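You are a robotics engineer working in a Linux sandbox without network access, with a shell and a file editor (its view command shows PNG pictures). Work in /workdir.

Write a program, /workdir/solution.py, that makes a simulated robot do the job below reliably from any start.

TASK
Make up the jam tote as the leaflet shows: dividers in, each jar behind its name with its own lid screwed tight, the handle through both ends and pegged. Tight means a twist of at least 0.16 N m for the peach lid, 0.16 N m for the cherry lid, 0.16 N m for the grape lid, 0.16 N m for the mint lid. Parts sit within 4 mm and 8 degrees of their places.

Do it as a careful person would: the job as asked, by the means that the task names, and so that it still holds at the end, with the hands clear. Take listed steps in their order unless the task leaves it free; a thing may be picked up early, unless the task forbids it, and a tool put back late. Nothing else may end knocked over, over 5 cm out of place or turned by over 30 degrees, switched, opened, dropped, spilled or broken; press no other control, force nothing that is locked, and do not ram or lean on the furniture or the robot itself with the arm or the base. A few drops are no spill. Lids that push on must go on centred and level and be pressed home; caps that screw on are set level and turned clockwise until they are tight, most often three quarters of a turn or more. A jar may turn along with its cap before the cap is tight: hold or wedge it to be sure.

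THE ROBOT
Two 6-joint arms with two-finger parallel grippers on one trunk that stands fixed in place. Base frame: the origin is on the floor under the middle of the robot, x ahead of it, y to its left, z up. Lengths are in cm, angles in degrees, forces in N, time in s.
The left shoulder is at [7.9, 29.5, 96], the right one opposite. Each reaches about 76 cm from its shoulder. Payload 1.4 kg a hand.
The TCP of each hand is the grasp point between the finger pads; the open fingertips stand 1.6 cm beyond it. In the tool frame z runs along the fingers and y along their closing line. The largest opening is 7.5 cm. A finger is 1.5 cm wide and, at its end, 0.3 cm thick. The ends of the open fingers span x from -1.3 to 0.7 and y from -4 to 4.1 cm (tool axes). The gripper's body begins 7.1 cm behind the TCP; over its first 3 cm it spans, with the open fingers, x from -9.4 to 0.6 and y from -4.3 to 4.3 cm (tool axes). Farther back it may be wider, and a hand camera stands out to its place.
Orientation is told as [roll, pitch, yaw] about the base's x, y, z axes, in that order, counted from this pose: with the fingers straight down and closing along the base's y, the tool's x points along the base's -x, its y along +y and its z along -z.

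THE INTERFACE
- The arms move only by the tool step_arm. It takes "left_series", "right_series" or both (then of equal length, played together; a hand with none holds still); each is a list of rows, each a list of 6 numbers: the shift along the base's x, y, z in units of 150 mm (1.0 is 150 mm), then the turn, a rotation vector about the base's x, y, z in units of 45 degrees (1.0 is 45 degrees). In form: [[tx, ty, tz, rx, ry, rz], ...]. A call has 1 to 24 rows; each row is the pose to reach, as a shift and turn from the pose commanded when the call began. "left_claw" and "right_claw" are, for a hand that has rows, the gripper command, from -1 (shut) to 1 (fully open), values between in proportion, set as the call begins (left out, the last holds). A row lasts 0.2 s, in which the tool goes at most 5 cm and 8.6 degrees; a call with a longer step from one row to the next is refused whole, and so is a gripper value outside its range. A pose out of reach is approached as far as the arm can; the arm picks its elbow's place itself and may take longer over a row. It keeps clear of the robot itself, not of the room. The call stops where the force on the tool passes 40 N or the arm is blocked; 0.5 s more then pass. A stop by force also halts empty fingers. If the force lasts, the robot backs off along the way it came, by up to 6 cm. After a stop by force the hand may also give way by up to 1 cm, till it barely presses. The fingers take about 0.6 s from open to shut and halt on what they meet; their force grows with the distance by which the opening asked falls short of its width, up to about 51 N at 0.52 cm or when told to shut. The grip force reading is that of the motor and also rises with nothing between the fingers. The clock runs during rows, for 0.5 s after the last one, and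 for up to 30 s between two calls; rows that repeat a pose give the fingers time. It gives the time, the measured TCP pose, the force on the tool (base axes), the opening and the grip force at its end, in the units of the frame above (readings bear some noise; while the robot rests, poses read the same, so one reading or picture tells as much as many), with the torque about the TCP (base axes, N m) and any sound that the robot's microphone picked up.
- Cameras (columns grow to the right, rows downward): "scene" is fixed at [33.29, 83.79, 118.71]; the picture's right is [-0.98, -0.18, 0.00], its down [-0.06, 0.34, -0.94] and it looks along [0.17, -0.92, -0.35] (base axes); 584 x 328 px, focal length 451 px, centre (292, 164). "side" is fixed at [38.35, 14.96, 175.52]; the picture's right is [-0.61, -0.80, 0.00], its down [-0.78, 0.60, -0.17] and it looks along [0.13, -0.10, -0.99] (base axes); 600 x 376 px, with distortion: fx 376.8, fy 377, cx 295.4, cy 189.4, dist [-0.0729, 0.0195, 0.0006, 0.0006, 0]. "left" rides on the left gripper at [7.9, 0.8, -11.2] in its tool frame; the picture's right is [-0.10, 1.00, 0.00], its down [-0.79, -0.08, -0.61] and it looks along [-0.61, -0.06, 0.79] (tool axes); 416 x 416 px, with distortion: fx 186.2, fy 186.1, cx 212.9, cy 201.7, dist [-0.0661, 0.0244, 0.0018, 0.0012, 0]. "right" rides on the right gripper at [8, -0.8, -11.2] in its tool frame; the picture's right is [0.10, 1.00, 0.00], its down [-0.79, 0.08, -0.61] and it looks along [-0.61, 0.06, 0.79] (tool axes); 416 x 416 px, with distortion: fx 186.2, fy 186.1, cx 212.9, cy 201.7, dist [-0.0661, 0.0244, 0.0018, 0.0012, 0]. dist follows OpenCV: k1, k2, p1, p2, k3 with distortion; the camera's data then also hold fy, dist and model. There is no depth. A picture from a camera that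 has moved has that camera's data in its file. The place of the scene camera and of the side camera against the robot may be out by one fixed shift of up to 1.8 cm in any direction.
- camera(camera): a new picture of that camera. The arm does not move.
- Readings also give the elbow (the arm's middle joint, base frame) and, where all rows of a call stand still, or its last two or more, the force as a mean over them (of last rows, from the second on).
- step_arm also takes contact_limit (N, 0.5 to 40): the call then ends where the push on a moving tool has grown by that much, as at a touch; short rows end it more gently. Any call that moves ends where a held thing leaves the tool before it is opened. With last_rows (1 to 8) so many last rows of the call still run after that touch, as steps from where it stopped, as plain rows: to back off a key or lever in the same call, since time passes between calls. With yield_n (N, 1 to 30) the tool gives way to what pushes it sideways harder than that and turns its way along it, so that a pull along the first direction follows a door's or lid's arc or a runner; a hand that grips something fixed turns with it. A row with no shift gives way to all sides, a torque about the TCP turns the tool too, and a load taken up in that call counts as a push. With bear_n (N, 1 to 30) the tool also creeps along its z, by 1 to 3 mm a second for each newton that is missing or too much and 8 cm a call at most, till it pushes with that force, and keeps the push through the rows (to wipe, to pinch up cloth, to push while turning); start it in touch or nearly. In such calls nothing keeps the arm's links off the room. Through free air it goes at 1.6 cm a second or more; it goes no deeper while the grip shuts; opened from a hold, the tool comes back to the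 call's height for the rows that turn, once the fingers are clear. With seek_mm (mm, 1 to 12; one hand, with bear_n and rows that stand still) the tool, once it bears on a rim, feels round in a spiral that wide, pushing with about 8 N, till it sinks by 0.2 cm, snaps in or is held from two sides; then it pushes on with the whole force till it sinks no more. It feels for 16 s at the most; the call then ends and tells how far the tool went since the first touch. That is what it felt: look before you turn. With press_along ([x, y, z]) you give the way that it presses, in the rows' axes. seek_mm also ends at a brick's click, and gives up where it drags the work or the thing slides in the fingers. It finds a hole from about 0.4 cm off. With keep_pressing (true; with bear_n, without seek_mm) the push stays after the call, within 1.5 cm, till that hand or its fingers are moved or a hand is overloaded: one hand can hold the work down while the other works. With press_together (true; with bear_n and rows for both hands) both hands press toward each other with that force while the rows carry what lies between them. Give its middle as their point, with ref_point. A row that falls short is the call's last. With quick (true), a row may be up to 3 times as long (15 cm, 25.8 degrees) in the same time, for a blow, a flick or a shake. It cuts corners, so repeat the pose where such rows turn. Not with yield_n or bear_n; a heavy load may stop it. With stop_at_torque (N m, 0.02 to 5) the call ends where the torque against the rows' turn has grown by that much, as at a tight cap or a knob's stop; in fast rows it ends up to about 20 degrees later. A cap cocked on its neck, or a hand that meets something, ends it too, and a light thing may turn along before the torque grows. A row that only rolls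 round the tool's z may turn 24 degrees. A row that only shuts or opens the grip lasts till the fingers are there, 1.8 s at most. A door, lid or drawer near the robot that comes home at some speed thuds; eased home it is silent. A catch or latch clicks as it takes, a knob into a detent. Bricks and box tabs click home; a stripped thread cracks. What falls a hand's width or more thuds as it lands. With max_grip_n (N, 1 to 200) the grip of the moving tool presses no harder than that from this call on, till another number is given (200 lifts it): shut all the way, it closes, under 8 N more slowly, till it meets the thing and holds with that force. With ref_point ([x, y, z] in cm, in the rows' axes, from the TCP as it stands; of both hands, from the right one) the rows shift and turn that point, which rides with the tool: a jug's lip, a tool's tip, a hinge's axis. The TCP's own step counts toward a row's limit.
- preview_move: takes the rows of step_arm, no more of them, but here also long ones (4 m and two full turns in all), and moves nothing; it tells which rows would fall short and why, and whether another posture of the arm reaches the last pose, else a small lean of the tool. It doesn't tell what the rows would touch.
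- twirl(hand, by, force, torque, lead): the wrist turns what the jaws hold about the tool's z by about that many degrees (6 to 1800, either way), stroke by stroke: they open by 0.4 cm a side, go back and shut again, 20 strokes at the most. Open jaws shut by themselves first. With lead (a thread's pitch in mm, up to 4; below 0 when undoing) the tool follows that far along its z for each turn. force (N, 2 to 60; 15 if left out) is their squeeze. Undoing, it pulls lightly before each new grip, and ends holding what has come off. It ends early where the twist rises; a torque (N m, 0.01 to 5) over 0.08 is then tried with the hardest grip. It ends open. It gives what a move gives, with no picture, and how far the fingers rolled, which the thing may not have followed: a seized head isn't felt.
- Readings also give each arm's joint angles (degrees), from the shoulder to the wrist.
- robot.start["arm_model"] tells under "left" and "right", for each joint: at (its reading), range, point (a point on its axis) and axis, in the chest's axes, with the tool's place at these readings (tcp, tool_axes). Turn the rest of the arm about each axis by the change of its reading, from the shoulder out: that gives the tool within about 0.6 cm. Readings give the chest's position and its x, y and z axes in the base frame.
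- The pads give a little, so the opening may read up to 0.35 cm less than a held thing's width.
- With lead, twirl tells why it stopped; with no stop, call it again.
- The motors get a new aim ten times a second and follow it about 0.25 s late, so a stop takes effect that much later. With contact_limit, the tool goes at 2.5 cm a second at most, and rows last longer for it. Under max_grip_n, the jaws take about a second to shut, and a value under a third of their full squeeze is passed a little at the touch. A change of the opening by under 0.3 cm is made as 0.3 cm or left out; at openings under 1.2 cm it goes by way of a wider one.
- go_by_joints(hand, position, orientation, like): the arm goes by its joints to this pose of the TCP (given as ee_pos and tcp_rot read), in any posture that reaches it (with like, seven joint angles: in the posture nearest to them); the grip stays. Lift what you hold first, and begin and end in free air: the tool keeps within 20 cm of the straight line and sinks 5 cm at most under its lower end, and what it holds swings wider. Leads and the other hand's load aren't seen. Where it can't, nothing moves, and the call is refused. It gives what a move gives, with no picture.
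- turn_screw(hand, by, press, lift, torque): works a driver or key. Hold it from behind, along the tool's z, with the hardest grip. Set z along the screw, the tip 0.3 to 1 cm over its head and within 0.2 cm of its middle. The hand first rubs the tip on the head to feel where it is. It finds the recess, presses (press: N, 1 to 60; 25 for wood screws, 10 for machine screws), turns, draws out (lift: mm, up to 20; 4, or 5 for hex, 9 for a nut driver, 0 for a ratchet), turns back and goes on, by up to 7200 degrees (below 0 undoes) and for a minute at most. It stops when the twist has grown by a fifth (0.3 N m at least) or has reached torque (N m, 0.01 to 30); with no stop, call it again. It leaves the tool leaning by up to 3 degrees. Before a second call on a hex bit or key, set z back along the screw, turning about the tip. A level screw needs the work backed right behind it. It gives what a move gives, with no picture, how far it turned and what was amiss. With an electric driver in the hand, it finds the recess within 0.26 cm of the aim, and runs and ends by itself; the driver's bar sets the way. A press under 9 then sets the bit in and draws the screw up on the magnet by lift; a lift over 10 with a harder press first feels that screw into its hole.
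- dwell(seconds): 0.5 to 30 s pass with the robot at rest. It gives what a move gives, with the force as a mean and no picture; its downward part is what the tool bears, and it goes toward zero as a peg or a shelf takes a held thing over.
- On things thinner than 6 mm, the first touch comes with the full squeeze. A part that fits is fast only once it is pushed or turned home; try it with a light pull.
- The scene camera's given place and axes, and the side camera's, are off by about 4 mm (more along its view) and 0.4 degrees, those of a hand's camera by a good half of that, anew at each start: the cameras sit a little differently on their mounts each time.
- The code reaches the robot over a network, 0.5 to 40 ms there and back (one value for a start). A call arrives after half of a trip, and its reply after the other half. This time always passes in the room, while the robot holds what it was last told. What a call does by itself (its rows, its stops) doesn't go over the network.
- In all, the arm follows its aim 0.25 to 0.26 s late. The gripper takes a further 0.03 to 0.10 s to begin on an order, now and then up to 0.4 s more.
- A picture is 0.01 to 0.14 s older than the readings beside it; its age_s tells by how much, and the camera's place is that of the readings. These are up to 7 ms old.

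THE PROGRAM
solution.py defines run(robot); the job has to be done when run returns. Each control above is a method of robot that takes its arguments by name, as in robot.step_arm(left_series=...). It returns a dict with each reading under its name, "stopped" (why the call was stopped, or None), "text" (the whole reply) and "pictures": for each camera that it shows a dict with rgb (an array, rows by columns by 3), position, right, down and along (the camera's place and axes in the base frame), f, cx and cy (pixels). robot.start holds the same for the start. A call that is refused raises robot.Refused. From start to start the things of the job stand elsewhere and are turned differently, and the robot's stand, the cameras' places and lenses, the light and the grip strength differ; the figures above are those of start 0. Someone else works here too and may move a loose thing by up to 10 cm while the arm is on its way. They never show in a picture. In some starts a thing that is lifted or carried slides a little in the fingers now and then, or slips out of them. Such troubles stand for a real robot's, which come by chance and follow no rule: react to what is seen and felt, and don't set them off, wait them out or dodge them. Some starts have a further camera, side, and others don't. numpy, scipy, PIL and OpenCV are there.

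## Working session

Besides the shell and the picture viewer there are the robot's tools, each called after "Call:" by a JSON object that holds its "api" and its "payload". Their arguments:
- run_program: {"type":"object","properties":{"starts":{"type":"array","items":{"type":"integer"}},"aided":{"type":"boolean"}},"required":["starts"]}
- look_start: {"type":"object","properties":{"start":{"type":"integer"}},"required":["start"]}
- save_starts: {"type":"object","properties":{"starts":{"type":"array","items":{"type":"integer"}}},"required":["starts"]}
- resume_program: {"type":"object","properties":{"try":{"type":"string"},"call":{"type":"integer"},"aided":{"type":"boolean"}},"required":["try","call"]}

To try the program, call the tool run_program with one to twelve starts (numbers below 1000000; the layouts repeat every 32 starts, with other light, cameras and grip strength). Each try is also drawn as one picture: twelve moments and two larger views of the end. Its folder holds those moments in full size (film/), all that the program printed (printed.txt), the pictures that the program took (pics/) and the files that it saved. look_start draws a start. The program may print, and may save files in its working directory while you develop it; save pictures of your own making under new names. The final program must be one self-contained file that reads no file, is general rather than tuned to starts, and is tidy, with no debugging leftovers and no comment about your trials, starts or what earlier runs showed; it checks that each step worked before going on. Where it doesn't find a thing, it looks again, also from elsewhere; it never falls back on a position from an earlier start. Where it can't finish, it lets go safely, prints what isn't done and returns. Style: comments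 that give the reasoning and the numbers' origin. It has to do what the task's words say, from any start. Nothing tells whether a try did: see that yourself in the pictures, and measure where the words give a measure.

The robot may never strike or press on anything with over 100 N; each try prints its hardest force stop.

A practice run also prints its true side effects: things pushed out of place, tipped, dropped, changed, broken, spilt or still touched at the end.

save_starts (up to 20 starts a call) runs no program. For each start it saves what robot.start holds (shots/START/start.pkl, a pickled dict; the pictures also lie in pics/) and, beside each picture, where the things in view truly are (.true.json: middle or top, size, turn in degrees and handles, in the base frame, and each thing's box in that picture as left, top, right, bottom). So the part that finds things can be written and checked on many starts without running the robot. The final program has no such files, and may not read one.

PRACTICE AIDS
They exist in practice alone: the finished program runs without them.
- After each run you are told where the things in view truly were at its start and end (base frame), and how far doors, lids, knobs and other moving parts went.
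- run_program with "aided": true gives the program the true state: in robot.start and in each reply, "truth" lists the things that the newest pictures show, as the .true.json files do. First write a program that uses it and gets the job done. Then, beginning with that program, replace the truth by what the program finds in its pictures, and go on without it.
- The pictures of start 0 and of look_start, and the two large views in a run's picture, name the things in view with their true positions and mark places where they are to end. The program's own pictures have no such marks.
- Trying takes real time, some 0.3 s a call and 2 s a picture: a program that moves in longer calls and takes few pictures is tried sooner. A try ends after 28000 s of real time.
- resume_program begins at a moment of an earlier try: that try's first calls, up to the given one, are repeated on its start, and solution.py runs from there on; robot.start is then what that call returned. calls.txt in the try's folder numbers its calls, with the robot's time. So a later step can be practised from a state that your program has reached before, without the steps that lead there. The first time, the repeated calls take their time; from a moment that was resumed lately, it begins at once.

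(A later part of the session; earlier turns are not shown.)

```bash
cd /workdir; cat src/90_job.py; cat src/88_handle.py
```

```text
# ---------------------------------------------------------------- the job

ORDER = ("peach", "mint", "grape", "cherry")  # the end cells first, while their neighbours leave room
ATTEMPTS = 6


def next_loose(world, things, near):
    """Of several like things, the one that is in a hand, or else the loose one nearest to a point."""
    return min((t for t in things if not isinstance(t.parent, Thing)),
               key=lambda t: np.inf if t.local is None else (t.parent is None) * (norm(t.T[:3, 3] - near) + 100 * t.astray))


def verify(world, thing, goal, arm):
    """Looks whether a thing sits at its goal in its parent's frame. If not, it counts as loose again."""
    world.look(arm, arm.other, focus=[world.tote, thing])
    if not seen(thing):
        inspect(world, arm, outline(thing.shape, thing.T), [thing])
    miss = twist(goal, thing.local)[:3]
    dev('verify', thing.name, miss, angle(thing.local[:3, 2], EZ), thing.support)
    if not seen(thing, 0.3):
        thing.lose()
        raise Trouble(f"the {thing.name} does not show in its place")
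    if np.hypot(*miss[:2]) > 0.5 or abs(miss[2]) > 0.3 or angle(thing.local[:3, 2], EZ) > 7:
        thing.put(thing.T, None, [0.2] * 3, [2] * 3)
        raise Trouble(f"the {thing.name} does not sit in its place")


def insert_divider(world, y):
    tote, goal, yaws = world.tote, pose((0, y, FLOOR_Z)), (0, 180)
    divider = next_loose(world, world.dividers, apply(tote.T, goal[:3, 3]))
    arm = place(world, divider, grips_at((0, 0, 2.5), yaws, TILTS), DIVIDER_T, tote, goal, yaws,
                WALL_Z - FLOOR_Z, (0.08, 0.08, 0.25), (3, 1.5, 1))
    withdraw(world, arm)
    verify(world, divider, goal, arm)
    divider.put(tote.T @ goal, tote, (0.05, 0.06, 0.02), (1, 0.3, 0.7))


def insert_jar(world, flavour):
    """Takes a jar by its neck, which is 3.9 cm across, and sets it into its cell."""
    tote, jar, goal = world.tote, world.jars[flavour], cell(flavour)
    arm = place(world, jar, grips_at((0, 0, 5.13), ROUND, TILTS), 3.9, tote, goal, ROUND,
                WALL_Z - FLOOR_Z, (0.13, 0.13, 0.25), (2.5, 2.5, 10))
    withdraw(world, arm)
    verify(world, jar, goal, arm)
    jar.put(tote.T @ pose(np.r_[jar.local[:2, 3], FLOOR_Z]), tote, (0.15, 0.15, 0.02), [0.3] * 3)


def fallen(thing):
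    """Whether a loose thing lies on its side, or did when it was taken; the handle, on the bare board."""
    if thing.local is None or isinstance(thing.parent, Thing):
        return False
    T = thing.rest if thing.parent else thing.T
    return T[2, 3] < BAR_HALF[2] + 0.4 if thing.shape is BAR else abs(T[2, 2]) < 0.7


def stand_up(world, thing):
    """Pinches a fallen jar by its body, or a flat divider by its ends, and stands it on the board."""
    tilts, spots = np.arange(-135, 136, 5.0), free_spots(world, thing, np.eye(3), x=(-14, 2))
    if thing.shape is not DIVIDER:
        return set_up(world, thing, grips_at((0, 0, 3.3), ROUND, tilts), 2 * JAR_R, spots)
    # Either long edge may be its top.
    grips, flip = grips_at((0, 0, 2.3), (90, -90), tilts), about(DIVIDER.middle, turn(EX, 180))
    set_up(world, thing, np.hstack([grips, flip @ grips]), 2 * DIVIDER_HALF, np.vstack([spots, spots @ flip]))
    if thing.T[2, 2] < 0:
        thing.put(thing.T @ flip)


def to_do(world):
    """The steps that are still open, in the leaflet's order: (what, function, its arguments)."""
    tote, bar = world.tote, world.bar
    empty = lambda things, host, side: not any(t.parent is host and t.local[1, 3] * side > 0 for t in things)
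    name = lambda side: "left" if side > 0 else "right"
    steps = [(f"stand the {t.name} up", stand_up, [t]) for t in [*world.dividers, *world.jars.values()] if fallen(t)]
    steps += [(f"put the {name(y)} divider in", insert_divider, [y]) for y in SLOT_Y if empty(world.dividers, tote, y)]
    steps += [(f"put the {f} jar behind its name", insert_jar, [f]) for f in ORDER if world.jars[f].parent is not tote]
    for f in ORDER:
        steps += [(f"set the {f} lid on", set_lid, [f])] * (world.lids[f].parent is not world.jars[f])
        steps += [(f"screw the {f} lid tight", screw_lid, [f])] * (not world.lids[f].tight)
    steps += [("lift the handle off the board", perch_bar, [])] * int(fallen(bar))
    steps += [("put the handle through both ends", thread_bar, [])] * (bar.parent is not tote)
    return steps + [(f"peg the handle's {name(k)} end", insert_peg, [k]) for k in (1, -1) if empty(world.pegs, bar, k)]


def recover(world):
    """After a trouble: finds out what the hands still hold, frees them otherwise, and looks at the tote."""
    for arm in world.arms:
        if arm.held:
            arm.grip(0, rows=5)
            if arm.gap < 0.6 * arm.pinch:
                arm.held.lose()
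                arm.held = None
        if not arm.held:
            if arm.shut:
                arm.grip(min(arm.gap + 1.0, WIDEST))
            withdraw(world, arm)
    arm, tote = min(world.arms, key=lambda a: (a.held is not None, norm(a.T[:3, 3]))), world.tote
    tote.disturb(1.5)
    tote.astray = not (inspect(world, arm, outline(TOTE, tote.T), [tote], 22) and seen(tote))


def work(world):
    """Does the open steps one by one, each up to ATTEMPTS times."""
    tries, troubled = collections.Counter(), False
    while steps := to_do(world):
        what, step, arguments = steps[0]
        if tries[what] >= ATTEMPTS:
            return
        try:
            if troubled:
                troubled = False
                recover(world)
            require(world, world.tote)
            search_for(world, [t for t in world.things if t.parent is None and (t.local is None or t.astray) and not t.missed])
            if to_do(world)[:1] != steps[:1]:
                continue
            step(world, *arguments)
            tries[what] += 1
            save_state(what.replace(' ', '-').replace("'", ''))
        except Trouble as trouble:
            print(f"Trouble ({what}): {trouble}")
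            tries[what] += 1
            troubled = True


def finish(world):
    """Puts down what is still in a hand, and takes both hands away from the work."""
    for arm in world.arms:
        try:
            if arm.held and not (arm.held is world.bar and (at_post(world, 1)[1] or at_post(world, -1)[1])):
                put_down(world, arm)
            elif arm.shut:
                arm.grip(min(arm.gap + 1.2, WIDEST))
                arm.held = None
            park(world, arm)
        except Trouble as trouble:
            print(f"Trouble (clearing the {arm.side} hand): {trouble}")


def run(robot):
    world = World(robot)
    try:
        survey(world)
    except Trouble as trouble:
        print(f"Trouble (looking round): {trouble}")
    else:
        work(world)
        finish(world)
    left = [what for what, _, _ in to_do(world)]
    print("Not done: " + "; ".join(left) if left else "The tote is made up.")


# ---------------------------------------------------------------- the handle and its pegs
# The handle is held by one end and pushed in from outside, through the near post and then the far
# one. Places along that way are given as how far the handle's middle is from the tote's.

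POST_Y = (POST_IN + POST_OUT) / 2
NEAR_FACE, FAR_FACE = BAR_HALF[1] + POST_OUT, BAR_HALF[1] - POST_IN  # where the tip meets a post
BAR_DIAGONAL, BAR_OPENING = 2 * np.hypot(BAR_HALF[0], BAR_HALF[2]), 2.9
HALF_TURNS = poses(np.zeros(3), turns(2, [0, 180]))
PEG_IN = 0.75  # a peg is guided this far; deeper, the fingers would meet the post
PEG_LEAN = 6  # degrees outward, which takes its head 2 mm off the post and which the hole's play allows


def bar_pose(y):
    return pose((0, y, HOLE_Z))


def bar_grips():
    """Only a hand that leans far forward reaches the handle's rests, so it is pinched 1 cm from an end
    across its diagonal: exactly, or it would roll. One column for each way round that it may lie."""
    lean = np.arctan2(BAR_HALF[2], BAR_HALF[0]) / DEG
    R = (turn(EY, -lean) @ aimed(np.array([-90.0, 90.0])[:, None], np.arange(-50, 51, 5.0))).reshape(-1, 3, 3)
    grips = np.vstack([poses((0, k * (BAR_HALF[1] - 1), 0) - R @ GRIP_POINT, R) for k in (-1, 1)])
    return HALF_TURNS @ grips[:, None]


def rate_threading(world, arm, grips, strict=True):
    """The merit of grips for the whole way in, from the side on which they hold the handle."""
    sides = np.sign(grips[..., 1, 3])
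    return np.min([rate(world, arm, world.tote.T @ poses(np.multiply.outer(y * sides, EY) + HOLE_Z * EZ, np.eye(3)) @ grips,
                        BAR_OPENING, [world.bar], 2, strict) for y in np.linspace(0, NEAR_FACE + 1.5, 3)], 0)


def at_post(world, end):
    """How far the handle's axis passes from the middle of a post's hole, and whether it is in it."""
    T = inv(world.tote.T) @ world.bar.T
    distance = (end * POST_Y - T[1, 3]) / (T[1, 1] + 1e-9)
    miss = norm(T[:3, 3] + distance * T[:3, 1] - (0, end * POST_Y, HOLE_Z))
    return miss, miss < 0.5 and abs(distance) < BAR_HALF[1] - 0.1


class Threader:
    """A hand that holds the handle by one end and pushes it in from that side. The tote slides at
    about 4 N, so no move asks for much more than the way that is known to be free."""

    def __init__(self, world):
        self.world, self.bar, self.tote, grips = world, world.bar, world.tote, bar_grips()
        self.arm = take(world, self.bar, grips, BAR_DIAGONAL, lambda arm: rate_threading(world, arm, grips).max(1))
        entered = at_post(world, 1)[1] or at_post(world, -1)[1]
        self.flip = HALF_TURNS[int(self.bar.T[:3, 1] @ self.tote.T[:3, 1] < 0) if entered else
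                               rate_threading(world, self.arm, HALF_TURNS @ inv(self.bar.local), False).argmax()]
        self.side = np.sign((self.flip @ inv(self.bar.local))[1, 3])
        self.watched = None
        self.bias = np.zeros(6)  # by how much the joints have ended short of their aims
        if not entered:
            approach(world, self.arm, self.tool(NEAR_FACE + 1.5))

    @property
    def left(self):
        """The way that the handle still has to go."""
        return self.side * apply(inv(self.tote.T), self.bar.T[:3, 3])[1]

    def tool(self, left):
        return self.tote.T @ bar_pose(self.side * left) @ self.flip @ inv(self.bar.local)

    def look(self, end):
        """Looks at the handle, with the other hand's camera at the post at one end."""
        if self.watched != end:
            ways = [NEAR_FACE + 1.5, NEAR_FACE - 4] if end == self.side else [FAR_FACE, 0, 10, 20]
            hole = apply(self.tote.T, (0, end * POST_Y, HOLE_Z))
            parts = (TOTE, self.tote.T), (BAR, self.tool(ways[0]) @ self.bar.local)
            watch(self.world, self.arm, [*map(self.tool, ways), self.arm.T], np.vstack([outline(*p, hole, 2.7) for p in parts]))
            self.watched = end
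        self.tote.disturb(0.5)
        check_hold(self.world, self.arm, self.tote)

    def move(self, left):
        """Slides the handle to a place on its way. Gives by how much each joint ends short."""
        path = self.arm.line(self.tool(left), 0.6)
        self.arm.follow(path + self.bias, free=False, hold=2)
        return path[-1] - self.arm.q

    def line_up(self, face):
        """Brings the tip to 3 mm before a post from straight behind, so that it will go straight on."""
        for _ in range(3):
            self.move(face + 1.6)
            self.bias = np.clip(self.bias + 0.6 * self.move(face + 0.3), -0.7, 0.7)
            if at_post(self.world, self.side if face == NEAR_FACE else -self.side)[0] < 0.17:
                break

    def nudge(self, way):
        """Carries on along the handle by a short way."""
        self.arm.carry_on(shifted(self.arm.T, -self.side * way * self.tote.T[:3, 1]))

    def advance(self, left):
        """Slides on in steps short enough to notice a jam, and eases off at one."""
        for aim in np.linspace(self.left, left, int((self.left - left) / 3.5) + 2)[1:]:
            self.move(aim)
            if self.left > aim + 1.0:
                self.move(self.left + 0.5)
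                return False
        return True


def thread_bar(world):
    """Puts the handle through both posts. Each move is chosen from what the last pictures show."""
    bar, tote, threader = world.bar, world.tote, Threader(world)
    arm, side = threader.arm, threader.side
    lined_up, jams = False, 0
    for _ in range(36):
        threader.look(side if threader.left > NEAR_FACE - 3 else -side)
        (near, in_near), (far, in_far), left = at_post(world, side), at_post(world, -side), threader.left
        dev('bar', side, 'near %.2f far %.2f y %.2f' % (near, far, left), twist(threader.tool(left) @ bar.local, bar.T) * _TW, arm.gap, arm.force, threader.bias)
        face, miss = (FAR_FACE, far) if in_near else (NEAR_FACE, near)
        if arm.gap < BAR_DIAGONAL - 0.3 or jams > 3:
            raise Trouble("the handle has rolled in the fingers or jams")
        if in_near and in_far:
            if abs(left) < 0.1:
                break
            if 0 < left < 0.8:
                threader.nudge(left)
            else:
                jams += not threader.advance(0)
        elif in_near and left > face + 2.5:
            jams += not threader.advance(max(left - (3.4 if left > NEAR_FACE - 3 else 6.8), face + 1.6))
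        elif lined_up and miss < 0.25 and abs(left - face) < 0.9:
            threader.nudge(left - face + 0.9)
            lined_up = False
        else:
            threader.line_up(face)
            lined_up = True
    if not (at_post(world, 1)[1] and at_post(world, -1)[1]):
        raise Trouble("the handle does not go through the posts")
    let_go(arm, BAR_OPENING, tote)
    bar.put(tote.T @ pose((0, bar.local[1, 3], HOLE_Z - 0.1)), tote, (0.06, 0.2, 0.04), (0.2, 1.5, 0.3))
    withdraw(world, arm)
    verify(world, bar, bar_pose(0), arm)


def perch_bar(world):
    """On the bare board no finger gets under the handle's edge, so it is laid across the empty divider stands."""
    bar, grips = world.bar, bar_grips()
    there = {arm: rate_threading(world, arm, grips).max(1) for arm in world.arms}
    faces = np.vstack([grips_at((0, y, 0.1), (90, -90), np.arange(-35, 50, 10.0)) for y in (-5, 0, 5)])
    spots = free_spots(world, bar, np.eye(3), (-11, -10), (4, 6), STAND_H)[:40]
    onward = np.array([choose_grip(world, bar, T, grips, BAR_OPENING, there)[0] for T in spots])
    set_up(world, bar, faces.reshape(-1, 1, 4, 4), 2 * BAR_HALF[0], spots[onward >= onward.max(initial=-np.inf) - 2.5])


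def insert_peg(world, end):
    """Sets a peg into the handle, outside the post at one end."""
    bar, home = world.bar, pose((0, end * PEG_Y, PEG_Z))
    peg = next_loose(world, world.pegs, apply(bar.T, home[:3, 3]))
    grips = grips_at((0, 0, 2.9), np.arange(-180, 180, 10.0), np.arange(-165, 166, 10.0))
    guided = shifted(home, (SHAFT_H - PEG_IN) * EZ) @ pose(R=turn(EX, -end * PEG_LEAN))
    arm = place(world, peg, grips, 2 * HEAD_R, bar, guided, ROUND, PEG_IN,
                (0.07, 0.07, 0.25), (3, 3, 20), home=(0, end * (PEG_Y + 0.05), 0))
    peg.put(bar.T @ shifted(home, 0.2 * EZ), bar, (0.06, 0.06, 0.4), (2, 2, 2))
    withdraw(world, arm)
    verify(world, peg, home, arm)
```

```bash
cd /workdir; cat src/85_handling.py
```

```text
# ---------------------------------------------------------------- gripping and setting in

GRIP_POINT = np.array([0.05, 0, 0.9])  # on the pads, near enough to the tips for low things
ROUND, TILTS = np.arange(-180, 180, 5.0), np.arange(15, 65, 5)
SHOULDER = np.arange(6) == 1
# For a small correction joints back off and come again. The three pitch joints do so together, as
# for a pull along the arm, which makes the errors of their aims cancel.
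BACK_OFF = np.array([0.6, -1.1, 2.2, -1.1, 1.3, 1.5])
JOINT_SETS = np.array(list(itertools.product((False, True), repeat=4)))[:, [0, 1, 1, 1, 2, 3]]


def grips_at(point, yaws, tilts):
    """Tool poses in a thing's frame that pinch it at a point: one row per tilt, one column per yaw."""
    R = aimed(np.asarray(yaws, float)[None], np.asarray(tilts, float)[:, None])
    return poses(np.asarray(point) - R @ GRIP_POINT, R)


def rate(world, arm, T, gap, skip, rise=3.0, strict=True):
    """The merit of tool poses: room for the fingers, open by a gap and 1 cm less, and for the hand,
    there and `rise` higher, and for the joints. Poses that will not do get -inf."""
    stack = T.reshape(-1, 4, 4)
    q, leeway = arm.solve(stack)
    above, leeway_above = arm.solve(pose((0, 0, rise)) @ stack)
    leeway = np.minimum(leeway, leeway_above)
    merit = (0.5 * np.log(np.clip(leeway, 1, 25) / 25) + 0.4 - 0.001 * np.abs(q[:, 4:]).sum(1)
             - 0.01 * np.maximum(np.abs(q[:, 4]) - 60, 0) + np.log(np.clip(q[:, 2], 20, 65) / 65)
             - 0.04 * np.maximum(45 - q[:, 2], 0))  # a stretched arm is soft and sticks
    merit[leeway < (5 if strict else 1)] = -np.inf
    fingers = hand_balls(gap)[:-len(BODY_BALLS)]
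    if gap > 3.6:  # then a post may stand between them
        fingers = np.vstack([fingers, hand_balls(gap - 1)[:-len(BODY_BALLS):2]])
    for balls, least, enough, weight in ((BODY_BALLS, 0.3, 2.2, 0.8), (fingers, 0.03, 0.8, 0.7)):
        k = np.flatnonzero(merit > -np.inf)
        if len(k):
            room = np.minimum(*(clearance(world, arm, p[k], balls, skip, [], enough) for p in (q, above)))
            gain = weight * np.log(np.maximum(room + 0.15, 0.01) / (enough + 0.15)) + 1
            merit[k] += np.where(room > (least if strict else -0.15), gain, -np.inf)
    return merit.reshape(T.shape[:-2])


def reachable(grips, T, opening):
    """Tool poses for grips on a thing at T, raised by up to 5 mm where the fingertips would meet the board."""
    tools, tips = T @ grips, hand_balls(opening)
    lowest = tools[..., 2, 3] + (tools[..., 2, :3] @ tips[tips[:, 2] > 0.5, :3].T).min(-1)
    tools[..., 2, 3] += np.clip(0.2 - lowest, 0, 0.5)
    return tools


def choose_grip(world, thing, T, grips, opening, there, strict=True):
    """The merit, arm and grip that do best both for a thing at T and where it is to go. `there` holds
    each arm's merit for the latter, one for each row of grips. The hand's camera should see the thing."""
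    best, points, scene = (-np.inf, None, None), outline(thing.shape, T), world.shapes([thing])
    for arm, later in there.items():
        rows = np.flatnonzero(later > -np.inf)
        if not len(rows):
            continue
        tools = reachable(grips[rows], T, opening)
        here = rate(world, arm, tools, opening, [thing], strict=strict)
        merit, tools = (here + later[rows, None] + np.minimum(here, later[rows, None])).ravel(), tools.reshape(-1, 4, 4)
        for _, R in filter(lambda failed: failed[0] is arm, thing.shunned):
            merit -= 1.5 * np.exp(4 * ((tools[:, :3, :3] * R).sum((1, 2)) - 3))  # fades within 30 degrees
        order = np.argsort(-merit)[:(merit > max(merit.max() - 2, best[0])).sum()]
        for i in order[::len(order) // 16 + 1]:
            value = merit[i] + np.log(min(in_view(arm, tools[i], points, scene, opening) + 0.08, 0.7) / 0.7)
            if value > best[0]:
                best = value, arm, inv(T) @ tools[i]
    return best


def settle(world, arm, goal, point, cm, degrees, tries=4, skip=()):
    """Brings a point of the tool to where the goal pose has it, within tolerances along and about
    the world's axes. Joints stick, so those that help back off and come again."""
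    weights, shift = 1 / np.r_[cm, np.multiply(degrees, DEG)], pose(point)
    balls, short = own_balls(arm), np.zeros((2, 6))  # by how much each joint falls short, from either side
    for attempt in range(tries + 1):
        T = arm.T
        miss = weights * twist(T @ shift, goal @ shift)
        if norm(miss) < 1 + 0.15 * attempt or attempt == tries:
            return norm(miss) < 1.8
        J = arm.jacobian(arm.q)
        J = weights[:, None] * np.vstack([J[:3] + np.cross(J[3:].T, T[:3, :3] @ point).T, J[3:]])
        # The pitch joints stay put only if they last moved together.
        sets = JOINT_SETS[1:] if abs(arm.way[1:4] @ np.sign(BACK_OFF[1:4])) == 3 else JOINT_SETS[JOINT_SETS[:, 1]]
        parts = J * sets[:, None]
        steps = (np.linalg.pinv(parts) @ miss) * sets
        left = ((miss - steps @ J.T) ** 2).sum(1) + 0.6 * (parts @ arm.noise(arm.q) * parts).sum((1, 2))
        joints, step = sets[left.argmin()], steps[left.argmin()]
        aim = arm.q + step
        # Each comes from the side that has room, by choice from the side that it came from before.
        ways = np.unique((2.0 * JOINT_SETS - 1) * joints, axis=0)
        backs = np.vstack([k * (ways * BACK_OFF - 0.3 * SHOULDER * joints) for k in (1, 0.5)])
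        room = clearance(world, arm, np.vstack([aim, aim + backs]), balls, skip, reach=1.0)
        merit = (5 * np.minimum(room[1:] - min(room[0], 0.4), 0) + 0.3 * (np.arange(len(backs)) < len(ways))
                 - 0.02 * (np.sign(backs) * (arm.way + 2 * np.sign(step) * (np.abs(step) > 1))).sum(1))
        back = backs[merit.argmax()] * (merit.max() > -0.3)
        arm.follow([aim + back], joints=joints, hold=2)
        side = (arm.q > aim).astype(int), np.arange(6)
        arm.follow(aim + short[side] + np.outer((0.45, 0.12, 0), arm.q - aim), joints=joints, hold=2)
        short[side] = np.clip(short[side] + 0.35 * (aim - arm.q) * joints, -0.5, 0.5)


def approach(world, arm, T, gap=None):
    """Goes to the open place before a tool pose, with the other arm out of the way."""
    if gap is not None and not np.isclose(arm.gap, gap, atol=0.3):
        withdraw(world, arm)
        arm.grip(gap)
    balls = own_balls(arm)
    before = standoff(world, arm, T, balls, others=[])
    ends = arm.solve(np.array([before, T]))[0]
    if (clearances(world, arm, ends, balls) < clearances(world, arm, ends, balls, others=[])).any():
        park(world, arm.other)
    try:
        travel(world, arm, before)
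    except NoWay:
        park(world, arm.other)
        travel(world, arm, before)


def seen(thing, least=0.4):
    return thing.support[0] > least and thing.support[1] >= 12


def absent(thing):
    """Whether the last pictures had the thing's place in view and did not show it there."""
    return thing.support[0] < 0.3 and thing.support[1] >= 20


def confirm(world, arm, thing):
    """Looks whether a loose thing is still where it was. If it does not show, it is searched for, and
    the answer is False, since the hands may have gone elsewhere. A thing that has moved is a trouble."""
    before = thing.T
    thing.disturb(1.0)
    thing.astray = not (world.look(arm, focus=[thing]) and seen(thing))
    showed = not thing.astray
    require(world, thing)
    moved = twist(before, thing.T)
    if norm(moved[:3]) > 1.0 or norm(moved[3:]) > 10 * DEG:
        raise Trouble(f"the {thing.name} was moved")
    return showed


def descend(arm, T):
    """Goes straight to a pose close to things, in steps of at most 3 cm, on which the soft arm presses
    with no more than some newtons. If the hand is held up, it steps back."""
    start = arm.T
    way = twist(start, T)
    for share in np.linspace(0, 1, int(norm(way[:3]) / 3) + 2)[1:]:
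        before, aim = arm.T, twisted(start, share * way)
        for _ in range(2):  # a stretched arm may miss by as much in free air, but hardly twice
            arm.follow(arm.line(aim, 0.8), hold=2)
            if norm(twist(arm.T, aim)[:3]) < 0.9:
                break
        else:
            arm.follow(arm.line(before, 0.8), free=False)
            raise Trouble(f"the {arm.side} hand met something")


def dip(arm, point, drop):
    """Lowers a point of the tool by the shoulder alone, since joints that start again stray sideways."""
    arm.follow([arm.q + SHOULDER * dip_shift(arm, point, drop)[1]], joints=SHOULDER, free=False, hold=2)


def dip_shift(arm, point, drop):
    """How a point of the tool moves when the shoulder alone lowers it by `drop`, and by what angle."""
    J = arm.jacobian(arm.q)[:, 1]
    way = J[:3] + np.cross(J[3:], arm.T[:3, :3] @ point)
    return way * drop / -way[2], drop / -way[2]


def pick(world, arm, thing, grip, opening, width):
    """Takes a thing with a grip given in its frame, and lifts it clear."""
    approach(world, arm, thing.T @ grip, opening)
    if not confirm(world, arm, thing):
        approach(world, arm, thing.T @ grip, opening)
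        world.look(arm, focus=[thing])
    thing.shunned.append((arm, (thing.T @ grip)[:3, :3]))
    descend(arm, shifted(thing.T @ grip, (0, 0, 0.15)))
    world.look(arm, focus=[thing])
    cm = 0.15 if thing.shape is PEG or thing.shape is BAR else 0.22
    if absent(thing) or not settle(world, arm, thing.T @ grip, GRIP_POINT, (cm, cm, 0.15), [2.5] * 3, 6):
        raise Trouble(f"the fingers do not get round the {thing.name}")
    if apply(thing.T, thing.solid.points)[:, 2].max() < 0.8:  # for a flat thing the tips rest on the board
        dip(arm, GRIP_POINT, 0.6)
    arm.grip(0, rows=7)
    if abs(arm.gap - (width - 0.08)) > min(0.42, 0.5 * width):
        arm.grip(opening)
        raise Trouble(f"the fingers missed the {thing.name}")
    thing.shunned.pop()
    take_over(arm, thing, inv(grip))
    withdraw(world, arm)


def take(world, thing, grips, width, goal_merit):
    """Gets a thing into a hand, unless it is in one already, and gives that arm. goal_merit(arm) rates
    each row of grips for where the thing is to go. If no grip suits both places, it is moved first."""
    if thing.parent in world.arms:
        return thing.parent
    require(world, thing)
    opening = min(width + 1.8, WIDEST) if thing.shape is not BAR else BAR_OPENING
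    there = {arm: goal_merit(arm) for arm in world.arms}
    anywhere = {arm: np.zeros(len(grips)) for arm in world.arms}
    for later, strict in ((there, True), (anywhere, True), (there, False), (anywhere, False)):
        _, arm, grip = choose_grip(world, thing, thing.T, grips, opening, later, strict)
        if arm is not None:
            break
    else:
        raise Trouble(f"the {thing.name} is out of reach")
    pick(world, arm, thing, grip, opening, width)
    if later is anywhere:
        put_down(world, arm, wish=lambda T: choose_grip(world, thing, T, grips, opening, there)[0])
        raise Trouble(f"the {thing.name} had to be moved first")
    return arm


def take_over(arm, thing, planned):
    """The pads centre the thing between them; along them it stays where it was."""
    local = inv(arm.T) @ thing.T
    point = apply(inv(planned), GRIP_POINT)
    local[1, 3] -= apply(local, point)[1]
    arm.held, arm.pinch, thing.rest, thing.handled = thing, arm.gap, thing.T, True
    arm.lags.fade("payload", 0)
    arm.lags["payload"][:] = thing.weight
    thing.put(arm.T @ local, arm, [0.15] * 3, [2.5] * 3)


def let_go(arm, gap, parent):
    thing, T = arm.held, arm.held.T
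    arm.grip(gap)
    arm.held = None
    thing.put(T, parent, [0.15] * 3, [2] * 3)


def free_spots(world, thing, R, x=(-13, 10), y=pm(23), z=0.0, count=1500):
    """Random poses, turned about the vertical from axes R, in which a thing rests at a height, clear of
    all else and away from the leaflet and the cloth."""
    spots = poses(np.c_[RNG.uniform(*x, count), RNG.uniform(*y, count), np.full(count, z)],
                  turns(2, RNG.uniform(0, 360, count))) @ resting(thing, R)
    points = thing.solid.points[::len(thing.solid.points) // 50 + 1]
    points = (points @ spots[:, :3, :3].transpose(0, 2, 1) + spots[:, None, :3, 3]).reshape(-1, 3) * (1, 1, 0) + (z + 0.7) * EZ
    free = (points[:, 0] < 15.5) & (np.abs(points[:, 1]) < 26)
    for shape, T, room in [(BOARD, np.eye(4), 0.65)] + [(t.solid, t.T, 1.5) for t in world.known if t is not thing]:
        free &= shape.distance(apply(inv(T), points), np.full(len(points), 2)) > room
    return spots[free.reshape(count, -1).all(1)]


def put_down(world, arm, spots=None, wish=lambda T: 0):
    """Sets the held thing on the best of some spots, which wish(T) helps to rate. Without spots it goes
    on the board the way up it was."""
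    thing, gap = arm.held, min(arm.gap + 1.2, WIDEST)
    if spots is None:
        R = thing.rest[:3, :3]
        spots = free_spots(world, thing, align(R[:, 2], EZ) @ R if R[2, 2] > 0.7 else R)
    merit = rate(world, arm, pose(0.2 * EZ) @ spots @ inv(thing.local), gap, [], strict=False)
    order = np.argsort(-merit)[:(merit > merit.max(initial=-np.inf) - 2.5).sum()]
    if not len(order):
        raise Trouble(f"no free spot for the {thing.name}")
    spot = spots[max(order[::len(order) // 40 + 1], key=lambda i: merit[i] + max(wish(spots[i]), -50))]
    approach(world, arm, spot @ inv(thing.local))
    thing.disturb()
    world.look(arm, focus=[thing])
    descend(arm, shifted(spot, 0.4 * EZ) @ inv(thing.local))
    world.look(arm, focus=[thing])
    press_home(arm, spot)
    let_go(arm, gap, None)
    thing.put(thing.T, None, [0.3] * 3, [3] * 3)
    withdraw(world, arm)
    thing.put(spot)
    thing.astray = not (world.look(arm, focus=[thing]) and seen(thing))


def set_up(world, thing, grips, width, spots):
    """Moves a fallen thing to one of some spots, from which it can be taken as its job needs."""
    some = spots[::len(spots) // 100 + 1, None]
    arm = take(world, thing, grips, width,
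               lambda arm: rate(world, arm, some @ grips[:, 0], width + 1.2, [thing]).max(0, initial=-np.inf))
    put_down(world, arm, spots)


def watch(world, arm, places, points):
    """Puts the other arm's camera where it sees the points while this arm's tool is at the first
    of some poses, and where it is clear of all of them. If there is no such place, that arm is parked."""
    scene = world.shapes([arm.held]) + ([(arm.held.shape, places[0] @ arm.held.local)] if arm.held else [])
    try:
        view = viewpoint(world, arm.other, points, arm.solve(np.array(places))[0], given=scene)
        if norm(twist(arm.other.T, view)) > 0.1:
            travel(world, arm.other, view)
    except NoWay:
        park(world, arm.other)


def check_hold(world, arm, host, both=True):
    """Looks at the held thing and at where it goes, with both cameras or the arm's own."""
    thing, tote, before = arm.held, world.tote, world.tote.T
    thing.disturb(0.7)
    if not world.look(*[arm, arm.other][:1 + both], focus=[*dict.fromkeys([tote, host]), thing]):
        raise Trouble("the pictures do not fit")
    if tote.astray or tote.support[0] < 0.4 and tote.support[1] > 40 or norm(twist(before, tote.T)[:3]) > 1.5:
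        raise Trouble("the tote was moved")
    if both and not seen(thing, 0.3):
        raise Trouble(f"the {thing.name} does not show in the hand")


def feel(arm, T, radius):
    """Lifts the held thing off a rim and skims it over the seat, in a spiral about tool pose T, so
    that it drops in where it fits. The two turns lie closer together than a seat's play of 2 mm."""
    u = np.r_[0, 0, np.sqrt(np.arange(17) / 16)]
    shifts = radius * np.r_[u, 0.5, 0][:, None] * turns(2, 720 * np.r_[u, 1, 1])[..., 0]
    shifts[:3, 2] = 0.6, 0.6, 0.3
    push = np.outer(np.r_[0, 0, np.linspace(0, 1.2, len(shifts) - 2)], (0, 0, -1, 0, 0, 0))
    arm.follow(arm.solve(poses(T[:3, 3] + shifts, T[:3, :3]))[0], push=push, free=False)


def set_in(world, arm, goal, host, depth, cm, degrees, hover=0.4):
    """Lowers the held thing into a seat `depth` deep, at pose `goal` in the frame of `host`."""
    thing = arm.held
    tool = lambda up: shifted(host.T @ goal, (0, 0, up)) @ inv(thing.local)
    entered = lambda: apply(inv(host.T @ goal), thing.T[:3, 3])[2] < depth - 0.33
    for attempt in range(4):
        descend(arm, tool(depth + hover + 0.2))
        for _ in range(2):
            check_hold(world, arm, host)
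            point, before = thing.local[:3, 3], arm.q
            aim = shifted(tool(depth), -dip_shift(arm, point, hover)[0] * (1, 1, 0) + hover * EZ)
            settle(world, arm, aim, point, cm, degrees, 3 + attempt)
            if np.abs(arm.q - before).max() < 3:
                break
        drop = min(twist(tool(depth), arm.T)[2] + 0.65, 1.6)
        dip(arm, point, drop)
        dev('dipped', twist(host.T @ goal, thing.T) * _TW, depth)
        for radius in (0.2, 0.3):
            if not entered():
                feel(arm, tool(depth - 0.35), radius)
                dev('felt', twist(host.T @ goal, thing.T) * _TW, depth)
        host.disturb(0.4)
        if entered():
            return
    raise Trouble(f"the {thing.name} does not go in")


def press_home(arm, T, force=3.0):
    """Lowers the held thing the rest of the way to pose T. True if it gets there."""
    thing = arm.held
    for extra in (0, 0.2, 0.5):
        aim = shifted(T, -extra * EZ) @ inv(thing.local)
        arm.follow(arm.line(aim, 0.6), push=np.r_[0, 0, -force * (extra > 0), 0, 0, 0], free=False, hold=2)
        if twist(T, thing.T)[2] < 0.12:
            break
    return twist(T, thing.T)[2] < 0.3


def sits(world, arm, host, goal):
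    """Looks whether the held thing is in its seat, so that it will not fall when it is let go."""
    check_hold(world, arm, host)
    miss = twist(host.T @ goal, arm.held.T)[:3]
    dev('sits', miss)
    return np.hypot(*miss[:2]) < 0.3 and miss[2] < 0.3


def best_turn(world, arm, goal, yaws, gap, rise):
    """The turn about its own z in which the held thing is best set down at a goal."""
    options = poses(np.zeros(3), turns(2, np.asarray(yaws, float)))
    merit = rate(world, arm, goal @ options @ inv(arm.held.local), gap, [], rise, False)
    if merit.max() == -np.inf:
        name = arm.held.name
        put_down(world, arm)
        raise Trouble(f"the {name} has to be taken another way")
    return options[merit.argmax()]


def place(world, thing, grips, width, host, goal, yaws, depth, cm, degrees, home=None):
    """Takes a thing, sets it into its seat in a host at any of some turns, lets go and looks at it.
    `home` is a point in the tote's frame to steer to once it has entered. Gives the arm."""
    release, rise = width + 0.8, min(depth + 0.6, 3)
    arm = take(world, thing, grips, width,
               lambda arm: rate(world, arm, host.T @ goal @ grips, release, [thing], rise).max(1))
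    goal = goal @ best_turn(world, arm, host.T @ goal, yaws, release, rise)
    over = shifted(host.T @ goal, (0, 0, depth + 0.6))
    tool = over @ inv(thing.local)
    approach(world, arm, tool)
    check_hold(world, arm, host, both=False)
    watch(world, arm, [tool, arm.T, shifted(tool, -depth * EZ)],
          np.vstack([outline(thing.shape, over), outline(host.shape, host.T, over[:3, 3], 4.5)]))
    for attempt in range(2):
        set_in(world, arm, goal, host, depth, cm, degrees)
        end = host.T @ goal
        if home is not None:
            end[:2, 3] = apply(world.tote.T, home)[:2]
        if press_home(arm, end) and (home is None or sits(world, arm, host, goal)):
            break
    else:
        raise Trouble(f"the {thing.name} does not go home")
    let_go(arm, release, host)
    for moved in {host, world.tote}:
        moved.disturb(0.7)
    return arm
```

```bash
cd /workdir; cat src/60_arm.py src/80_looking.py
```

```text
# ---------------------------------------------------------------- the arms
# Two things are learnt on the way: where the hand truly is for given readings (from pictures), and
# by how much each joint trails its command (from readings). The first guesses are typical values
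# measured on this kind of arm.

STIFFNESS = np.array([80, 80, 80, 10, 10, 10]) * DEG  # N m per degree of lag
PLAY = np.array([0.21, 0.06, 0.04, 0.04, 0.1, 0.05])  # degrees by which a link trails its motor
ROW_UNITS = np.array([15] * 3 + [45 * DEG] * 3)
WRIST = np.array([0, 0, 0, 1, 1, 1], bool)


class Trouble(Exception):
    """A step did not work out."""


class NoWay(Trouble):
    """An arm cannot get past the things or the other arm."""


class Filter:
    """A Kalman filter, from (name, first guess, sigma) blocks."""

    def __init__(self, *blocks):
        self.sigma = np.concatenate([sigma for _, _, sigma in blocks]).astype(float)
        self.x = np.concatenate([np.broadcast_to(x, len(sigma)) for _, x, sigma in blocks]).astype(float)
        self.P = np.diag(self.sigma ** 2)
        ends = np.cumsum([len(sigma) for _, _, sigma in blocks])
        self.at = {name: slice(end - len(sigma), end) for (name, _, sigma), end in zip(blocks, ends)}

    def __getitem__(self, name):
        return self.x[self.at[name]]

    def fade(self, name, keep):
        """Forgets part of a block that holds only nearby."""
        k = np.ones(len(self.x))
        k[self.at[name]] = keep
        self.x *= k
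        self.P = k[:, None] * self.P * k + np.diag((1 - k * k) * self.sigma ** 2)

    def observe(self, H, value, noise):
        S = H @ self.P @ H.T + noise
        miss = value - H @ self.x
        S += np.diag(np.maximum((miss / 2.5) ** 2 - np.diag(S), 0))  # outliers count for less
        gain = np.linalg.solve(S, H @ self.P).T
        self.x += gain @ miss
        self.P -= gain @ H @ self.P


class Arm:
    """One arm in the world frame, which is the board's. q holds the links' angles as read."""

    def __init__(self, robot, side):
        self.robot, self.side, self.sign = robot, side, 1 if side == "left" else -1
        self.base = np.eye(4)  # the robot's base in the world, set once the board is found
        self.kin = Kinematics(robot.start, side)
        self.other = self.held = None
        self.shut = False
        self.pinch = 0.0  # the opening at which the held thing was taken
        self.forget()
        self.lags = Filter(("weight", 0, (0.01, 0.02, 0.03, 0.1, 0.1, 0.01)),
                           ("friction", (0.45, 0.6, 0.7, 0.95, 0.8, 0.88) + PLAY, (0.1, 0.25, 0.25, 0.2, 0.15, 0.1)),
                           ("payload", 0, [0.15]), ("load", (0, 0.1, 0.1, 0.15, 0, 0), (0.01, 0.02, 0.04, 0.08, 0.01, 0.01)),
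                           ("rising", 0, (0.08, 0.15, 0.18, 0.18, 0.14, 0.14)), ("falling", 0, (0.08, 0.15, 0.18, 0.18, 0.14, 0.14)))
        self.command = self.tool_in(robot.start)
        self.q = self.kin.solve(self.command)[0]
        self.way = np.zeros(6)  # each joint's last direction
        self.adrift = True  # the commanded pose is not known exactly
        self.lens = Picture(robot.start["pictures"][side])
        self.mount = inv(self.command) @ self.lens.told  # the camera in the tool frame
        self.read(robot.start)

    def tool_in(self, reply):
        R = Rotation.from_euler("xyz", reply[self.side + "_tcp_rot"], degrees=True).as_matrix()
        return pose(reply[self.side + "_ee_pos"], R @ FINGERS_DOWN)

    def read(self, reply):
        self.gap, self.angles = reply[self.side + "_finger_gap"], reply[self.side + "_joint angles"]
        self.force, self.torque = (np.array(reply[self.side + name]) for name in ("_ft_force", "_wrist_torque"))
        motors = self.kin.solve(self.tool_in(reply))[0]
        q = motors - PLAY * np.clip((self.kin.solve(self.command)[0] - motors) / 0.4, -1, 1)
        moved = np.abs(q - self.q)
        self.errors.fade("local", np.exp(-moved.sum() / 80))
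        for name in ("rising", "falling"):
            self.lags.fade(name, np.exp(-moved / 25 - moved.sum() / 400))
        self.q = q

    # -- where the hand truly is

    def forget(self):
        self.errors = Filter(("offset", 0, [2.8] * 6),
                             ("sag", (0, 0.02, 0.07, 0.31, 0.7, 0), (0.01, 0.03, 0.04, 0.1, 0.2, 0.01)),
                             ("local", 0, (0.06, 0.05, 0.06, 0.12, 0.12, 0.12)),
                             ("base", 0, [1.0] * 3 + [0.7 * DEG] * 3),
                             ("tool", 0, [0.08] * 3 + [0.15 * DEG] * 3))

    def ends(self):
        """The robot's base in the world, and the true tool in the nominal one."""
        base, tool = self.errors["base"], self.errors["tool"]
        return (self.base @ shifted(about(self.kin.base, exp_rot(base[3:])), base[:3]),
                pose(tool[:3], exp_rot(tool[3:])))

    def bend(self, q):
        return self.errors["offset"] + self.errors["local"] + self.errors["sag"] * self.kin.gravity(q)

    def chain(self, q):
        """The true tool pose, joint places and joint axes for readings q."""
        base, tool = self.ends()
        T, points, axes = self.kin.chain(q + self.bend(q))
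        return base @ T @ tool, apply(base, points), axes @ base[:3, :3].T

    def pose(self, q):
        return self.chain(q)[0]

    @property
    def T(self):
        return self.pose(self.q)

    def solve(self, T):
        """The readings at which the tool is truly at T, and their leeway to the limits."""
        base, tool = self.ends()
        true, short = self.kin.solve(inv(base) @ T @ inv(tool))
        q = true - self.bend(true - self.bend(true))
        return q, np.where(short > 0, -90.0, self.kin.leeway(q))

    def jacobian(self, q):
        return both(self.ends()[0]) @ self.kin.jacobian(q + self.bend(q))

    def doubt(self):
        """The hand's pose as an unknown for a match."""
        J, T = self.jacobian(self.q), self.T
        base = both(self.base)
        base[:3, 3:] = np.cross(self.base[:3, :3].T, T[:3, 3] - apply(self.ends()[0], self.kin.base)).T
        H = np.hstack([J, J * self.kin.gravity(self.q), J, base, both(T)])
        spread = np.linalg.cholesky(H @ self.errors.P @ H.T + np.diag([0.015] * 3 + [0.03 * DEG] * 3) ** 2)
        free = Free(T[:3, 3], spread)
        free.gain = self.errors.P @ np.linalg.solve(spread, H).T
        return free

    def learn(self, free):
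        """Takes over what a match found out about the hand's pose."""
        found = free.motion() @ self.T
        left = np.linalg.solve(free.spread, np.linalg.solve(free.spread, free.cov).T)
        step = free.gain @ free.z
        self.errors.x += step
        self.errors.P += np.diag((0.05 * step) ** 2) - free.gain @ (np.eye(6) - left) @ free.gain.T
        # The rest is a bending under load or the error of linearising, and holds only here.
        self.errors["local"][:] += np.linalg.solve(self.jacobian(self.q), twist(self.T, found))

    # -- moving

    def lag_terms(self, q, way):
        weight = self.kin.gravity(q)
        per_newton = np.zeros(6)
        if self.held:
            J, lever = self.kin.jacobian(q), self.kin.pose(q)[:3, :3] @ apply(self.held.local, self.held.shape.middle)
            per_newton = (J[2] + np.cross(J[3:].T, lever)[:, 2]) * 0.01 / DEG / STIFFNESS
        return np.column_stack([np.diag(weight), np.diag(way), per_newton, np.diag(way * np.abs(weight)),
                                np.diag(way > 0), np.diag(way < 0)])

    def lag(self, q, way):
        return self.lag_terms(q, way) @ self.lags.x

    def noise(self, q):
        """The covariance with which moving joints miss their aims. The controller's own error is in
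        the tool's pose, so a straight elbow magnifies it in the joints."""
        spread = np.linalg.solve(self.kin.jacobian(q), np.diag([0.05] * 3 + [0.09 * DEG] * 3))
        return spread @ spread.T + np.diag([0.04, 0.06, 0.06, 0.08, 0.08, 0.08]) ** 2

    def anchor(self):
        """Rows count from the commanded pose, which no reading tells after a stop. A move by joints
        to where the arm rests makes it known again."""
        command = self.kin.pose(self.kin.within(self.q + self.lag(self.q, np.zeros(6))))
        angles = Rotation.from_matrix(command[:3, :3] @ FINGERS_DOWN).as_euler("xyz", degrees=True)
        try:
            self.reply = self.robot.go_by_joints(hand=self.side, position=command[:3, 3].tolist(),
                                                 orientation=angles.tolist(), like=list(self.angles))
        except self.robot.Refused:
            return
        self.command, self.way, self.adrift = command, np.zeros(6), bool(self.reply["stopped"])
        self.read(self.reply)

    def send(self, commands, **options):
        """Plays commanded joint angles, with rows put in wherever a step would be too long."""
        path, last, pace = [], self.kin.solve(self.command)[0], 3.35 if options.get("quick") else 1
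        for c in self.kin.within(commands):
            step = twist(self.kin.pose(last), self.kin.pose(c))
            n = int(max(norm(step[:3]) / 4.4, norm(step[3:]) / (7.5 * DEG), np.abs(c - last).max() / 9) / pace) + 1
            path += list(self.kin.pose(np.linspace(last, c, n + 1)[1:]))
            last = c
        while path:
            part, path = path[:24], path[24:]
            rows = [(twist(self.command, T) / ROW_UNITS).tolist() for T in part]
            try:
                reply = self.robot.step_arm(**{self.side + "_series": rows}, **options)
            except self.robot.Refused as reason:
                raise Trouble(f"a move was refused: {reason}")
            self.command = part[-1]
            lost = reply["stopped"] or "out of reach" in reply["text"]
            for arm in (self, self.other) if lost else ():  # the controller now aims at about where they are
                arm.command, arm.adrift = arm.tool_in(reply), True
            self.read(reply)
            self.other.read(reply)
            if lost:
                break
        self.reply = reply
        return not lost

    def follow(self, path, push=None, joints=None, free=True, hold=1, **options):
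        """Moves through joint angles, each command leading by the joint's lag. `push` is a wrench
        (N, N m) to exert, or one for each row; `joints` are those that may move, and `free` says
        that the hand meets nothing, so that the lags can be learnt."""
        if self.adrift:
            self.anchor()
        start, resting = self.q, self.kin.solve(self.command)[0]
        pushes = np.broadcast_to(0 if push is None else push, (len(path), 6)) * [0.01, 0.01, 0.01, 1, 1, 1] / DEG
        path = np.vstack([start, path])
        moves = np.ptp(path, axis=0) > 0.08 if joints is None else joints
        way, turned, commands = self.way.copy(), start.copy(), []
        for before, q, wrench in zip(path, path[1:], pushes):
            now = np.where(moves & (np.abs(q - before) > 1e-3), np.sign(q - before), way)
            turned = np.where(now != way, before, turned)
            way = now
            lead = self.lag(q, way) + self.jacobian(q).T @ wrench * (1 / STIFFNESS + self.errors["sag"])
            for at in (q,) if commands else (before, q):  # the first row takes up the slack
                commands.append(np.where(moves | (push is not None), at + lead, resting))
        done = self.send(commands + commands[-1:] * hold, **options)
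        self.way = way
        self.check_load()
        went = (self.q - turned) * way
        k = moves & (went > 0.2) & ((path[-1] - turned) * way > 0.7)  # shorter moves end within the friction
        if free and push is None and k.any() and not self.adrift:
            self.lags.observe(self.lag_terms(self.q, way)[k], (commands[-1] - self.q)[k], self.noise(self.q)[np.ix_(k, k)])
        return done

    def check_load(self):
        if self.held and ("left the tool" in (self.reply["stopped"] or "") or self.gap < 0.6 * self.pinch):
            raise Trouble(f"the {self.held.name} slipped out")

    def carry_on(self, goal):
        """Adds a move to the standing command. Joints that go on the way they came then start together."""
        commands = self.kin.solve(self.command)[0] + self.line(goal, 0.5) - self.q
        self.send([*commands, commands[-1]])
        self.check_load()

    def line(self, goal, step=1.0, point=(0, 0, 0)):
        """Joint angles that take the tool to a pose, or as far toward it as the arm reaches, while
        a point of the tool goes straight."""
        shift = pose(point)
        start = self.T @ shift
        x = twist(start, goal @ shift)
        n = int(max(norm(x[:3]) / step, norm(x[3:]) / (3 * step * DEG)) + 1.5)
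        q, leeway = self.solve(np.array([twisted(start, u * x) @ inv(shift) for u in eased(n)]))
        within = np.logical_and.accumulate(leeway > min(self.kin.leeway(self.q), 0) - 3)
        return q[within] if within[0] else self.q[None]

    def grip(self, gap, rows=4):
        """Opens to a gap, or shuts fully when it is 0."""
        here, self.shut = self.kin.solve(self.command)[0], gap == 0
        self.send([here] * rows, max_grip_n=200, **{self.side + "_claw": 2 * gap / WIDEST - 1})

    def picture(self):
        return Picture(self.robot.camera(camera=self.side)["pictures"][self.side])


def eased(n):
    """n shares of a way, from the first step to the end, that start and stop gently."""
    u = np.arange(1, n + 1) / n
    return 1 - (1 - u) ** 2.3 * (1 + 1.6 * u)


def both(T):
    """Turns a twist by a pose's rotation."""
    return np.kron(np.eye(2), T[:3, :3])


# ---------------------------------------------------------------- where to look from


def park(world, arm):
    T = arm.base @ pose((34, arm.sign * 32, 101), aimed(-arm.sign * 10, 15))
    if norm(twist(arm.T, T)[:3]) > 3:
        travel(world, arm, T)


def in_view(arm, T, points, scene, gap):
    """The share of some points that the arm's camera sees with the tool at T."""
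    camera = T @ arm.mount
    local = apply(inv(camera), points)
    far = cast(scene + [(shape, T @ U) for shape, U in hand_shapes(gap)], camera, unit(local))[0]
    return (arm.lens.inside(arm.lens.project(local), 15) & (far > np.linalg.norm(local, axis=1) - 0.3)).mean()


def viewpoint(world, arm, points, postures=None, distance=18, given=None):
    """A tool pose from which the arm's camera sees most of some points from close by. With the
    `postures` of the other arm, it keeps clear of them and looks across that arm's line of sight."""
    n, target = 8000, points.mean(0)
    R = aimed(RNG.uniform(-140, 140, n), RNG.uniform(-15, 50, n), RNG.uniform(-25, 25, n))
    # The fingers fill the picture's lower half, so the target goes into the upper one.
    rays = unit(np.c_[RNG.uniform(-0.55, 0.55, n), RNG.uniform(-0.7, -0.25, n), np.ones(n)])
    ranges = distance * RNG.uniform(0.85, 1.9, n)
    T = poses(target - np.einsum("nij,nj->ni", R, apply(arm.mount, rays * ranges[:, None])), R)
    T, ranges = np.concatenate([arm.T[None], T]), np.r_[0, ranges]
    eyes = (T @ arm.mount)[:, :3, 3]
    ranges[0] = norm(eyes[0] - target)
    q, leeway = arm.solve(T)
    merit = (-ranges / distance - 0.002 * np.abs(q - arm.q).max(1) + 0.01 * np.minimum(leeway, 15)
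             - 0.01 * np.maximum(np.abs(q[:, 4]) - 60, 0))
    merit[0] += 0.2  # staying saves a move
    scene = list(given or world.shapes())
    if postures is not None:
        tool = arm.other.pose(postures[0])
        across = np.cross(unit(target - eyes), unit(target - (tool @ arm.other.mount)[:3, 3]))
        merit += 1.5 * np.minimum(np.linalg.norm(across, axis=1), 0.85)
    else:
        tool = arm.other.T
    scene += [(shape, tool @ T) for shape, T in hand_shapes(arm.other.gap)]
    order = np.flatnonzero(leeway > 5)
    # A first sieve with a few balls leaves out what is plainly too near the other arm.
    centres, sizes = arm_balls(arm.other, arm.other.q if postures is None else postures, BODY_BALLS)
    for ball in BODY_BALLS[[0, 3, 12, 15, -1]]:
        gaps = cdist(T[order] @ np.r_[ball[:3], 1] @ np.eye(4, 3), centres.reshape(-1, 3)) - np.tile(sizes, len(centres))
        order = order[gaps.min(1) > ball[3] + 3]
    order = order[np.argsort(-merit[order])]
    best, best_merit, tried = None, -np.inf, 0
    for part in np.array_split(order, len(order) // 40 + 1):
        for i in part[clearance(world, arm, q[part], own_balls(arm, coarse=True), others=postures) > ROOM + 0.5]:
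            value = merit[i] + 1.5 * np.log(in_view(arm, T[i], points, scene, arm.gap) + 0.02)
            if value > best_merit:
                best, best_merit = T[i], value
            tried += 1
        if tried > 50:
            break
    if best is None and distance < 26:
        return viewpoint(world, arm, points, postures, 1.25 * distance, given)
    if best is None:
        raise NoWay(f"no place for the {arm.side} camera")
    return best


def outline(shape, T, around=None, radius=np.inf):
    """Some dozens of points on a shape's edges, in the world, near a point if one is given."""
    points = apply(T, shape.points)
    if around is not None:
        points = points[np.linalg.norm(points - around, axis=1) < radius]
    return points[::len(points) // 40 + 1]


def inspect(world, arm, points, focus=(), distance=18):
    """Takes an arm's camera to some points and looks at them."""
    T = viewpoint(world, arm, points, distance=distance)
    if norm(twist(arm.T, T)) > 0.1:
        travel(world, arm, T)
    return world.look(arm, focus=focus)


def search_for(world, things, views=()):
    """Finds things in the given views, or else in new ones: where they were, then all over the board.
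    True if all are found."""
    missing = [t for t in things if not (views and world.find(t, views))]
    was = [(t.last if t.local is None else t.T)[:2, 3] for t in missing if t.local is not None or t.last is not None]
    fresh = []
    for x, y in was + [(-8, -6), (-6, 14), (-6, -18), (8, -12), (8, 14), (0, 0), (-14, 24), (-14, -24)]:
        if not missing:
            break
        arm = min(world.arms, key=lambda a: (a.held is not None, -a.sign * y))
        patch = np.array([(x + dx, y + dy, 1.5) for dx in (-6, 0, 6) for dy in (-7, 0, 7)])
        with contextlib.suppress(NoWay):
            if abs(arm.other.T[1, 3] - y) < 25 and not arm.other.held:
                park(world, arm.other)
            if inspect(world, arm, patch, distance=22):
                fresh.append(world.views[-1])
                missing = [t for t in missing if not world.find(t, fresh[-3:])]
    for thing in missing:
        thing.missed = True
    return not missing


def require(world, thing):
    """Makes sure that a thing's place is known."""
    if (thing.local is None or thing.astray) and not search_for(world, [thing]):
        raise Trouble(f"cannot find the {thing.name}")


def lock_on(world, arm):
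    """Calibrates an arm on the board, high above the things, till two views in a row agree. Gives them."""
    world.views = []
    for x, y, z, course, tilt in ((-11, 19, 21, 25, 22), (-15, 14, 27, 0, 5), (-9, 21, 25, 30, 15),
                                  (-13, 16, 23, 12, 12), (-16, 20, 26, 20, 20)):
        if not world.look(arm):
            arm.forget()
            world.views = []
        if len(world.views) == 2:
            return world.views
        swing(world, arm, [arm.solve(pose((x, arm.sign * y, z), aimed(-arm.sign * course, tilt)))[0]])
    raise Trouble(f"the {arm.side} camera does not find the board")


def survey(world):
    """Looks over the table from high up with both hands, and finds the board and what shows of the parts."""
    pictures = {}
    for arm in world.arms:
        swing(world, arm, [arm.solve(arm.base @ pose((40, arm.sign * 14, 101), aimed(-arm.sign * 8, 12)))[0]])
        pictures[arm] = arm.picture()
    fixed = [Picture(data) for name, data in world.robot.start["pictures"].items() if name not in ("left", "right")]
    base = inv(find_board(fixed + list(pictures.values())))
    for arm in world.arms:
        arm.base = base
        world.align_camera(arm, [pictures[arm], arm.lens])
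    world.views = [view for arm in world.arms for view in lock_on(world, arm)]
    for thing in world.things:
        world.find(thing, world.views)
```

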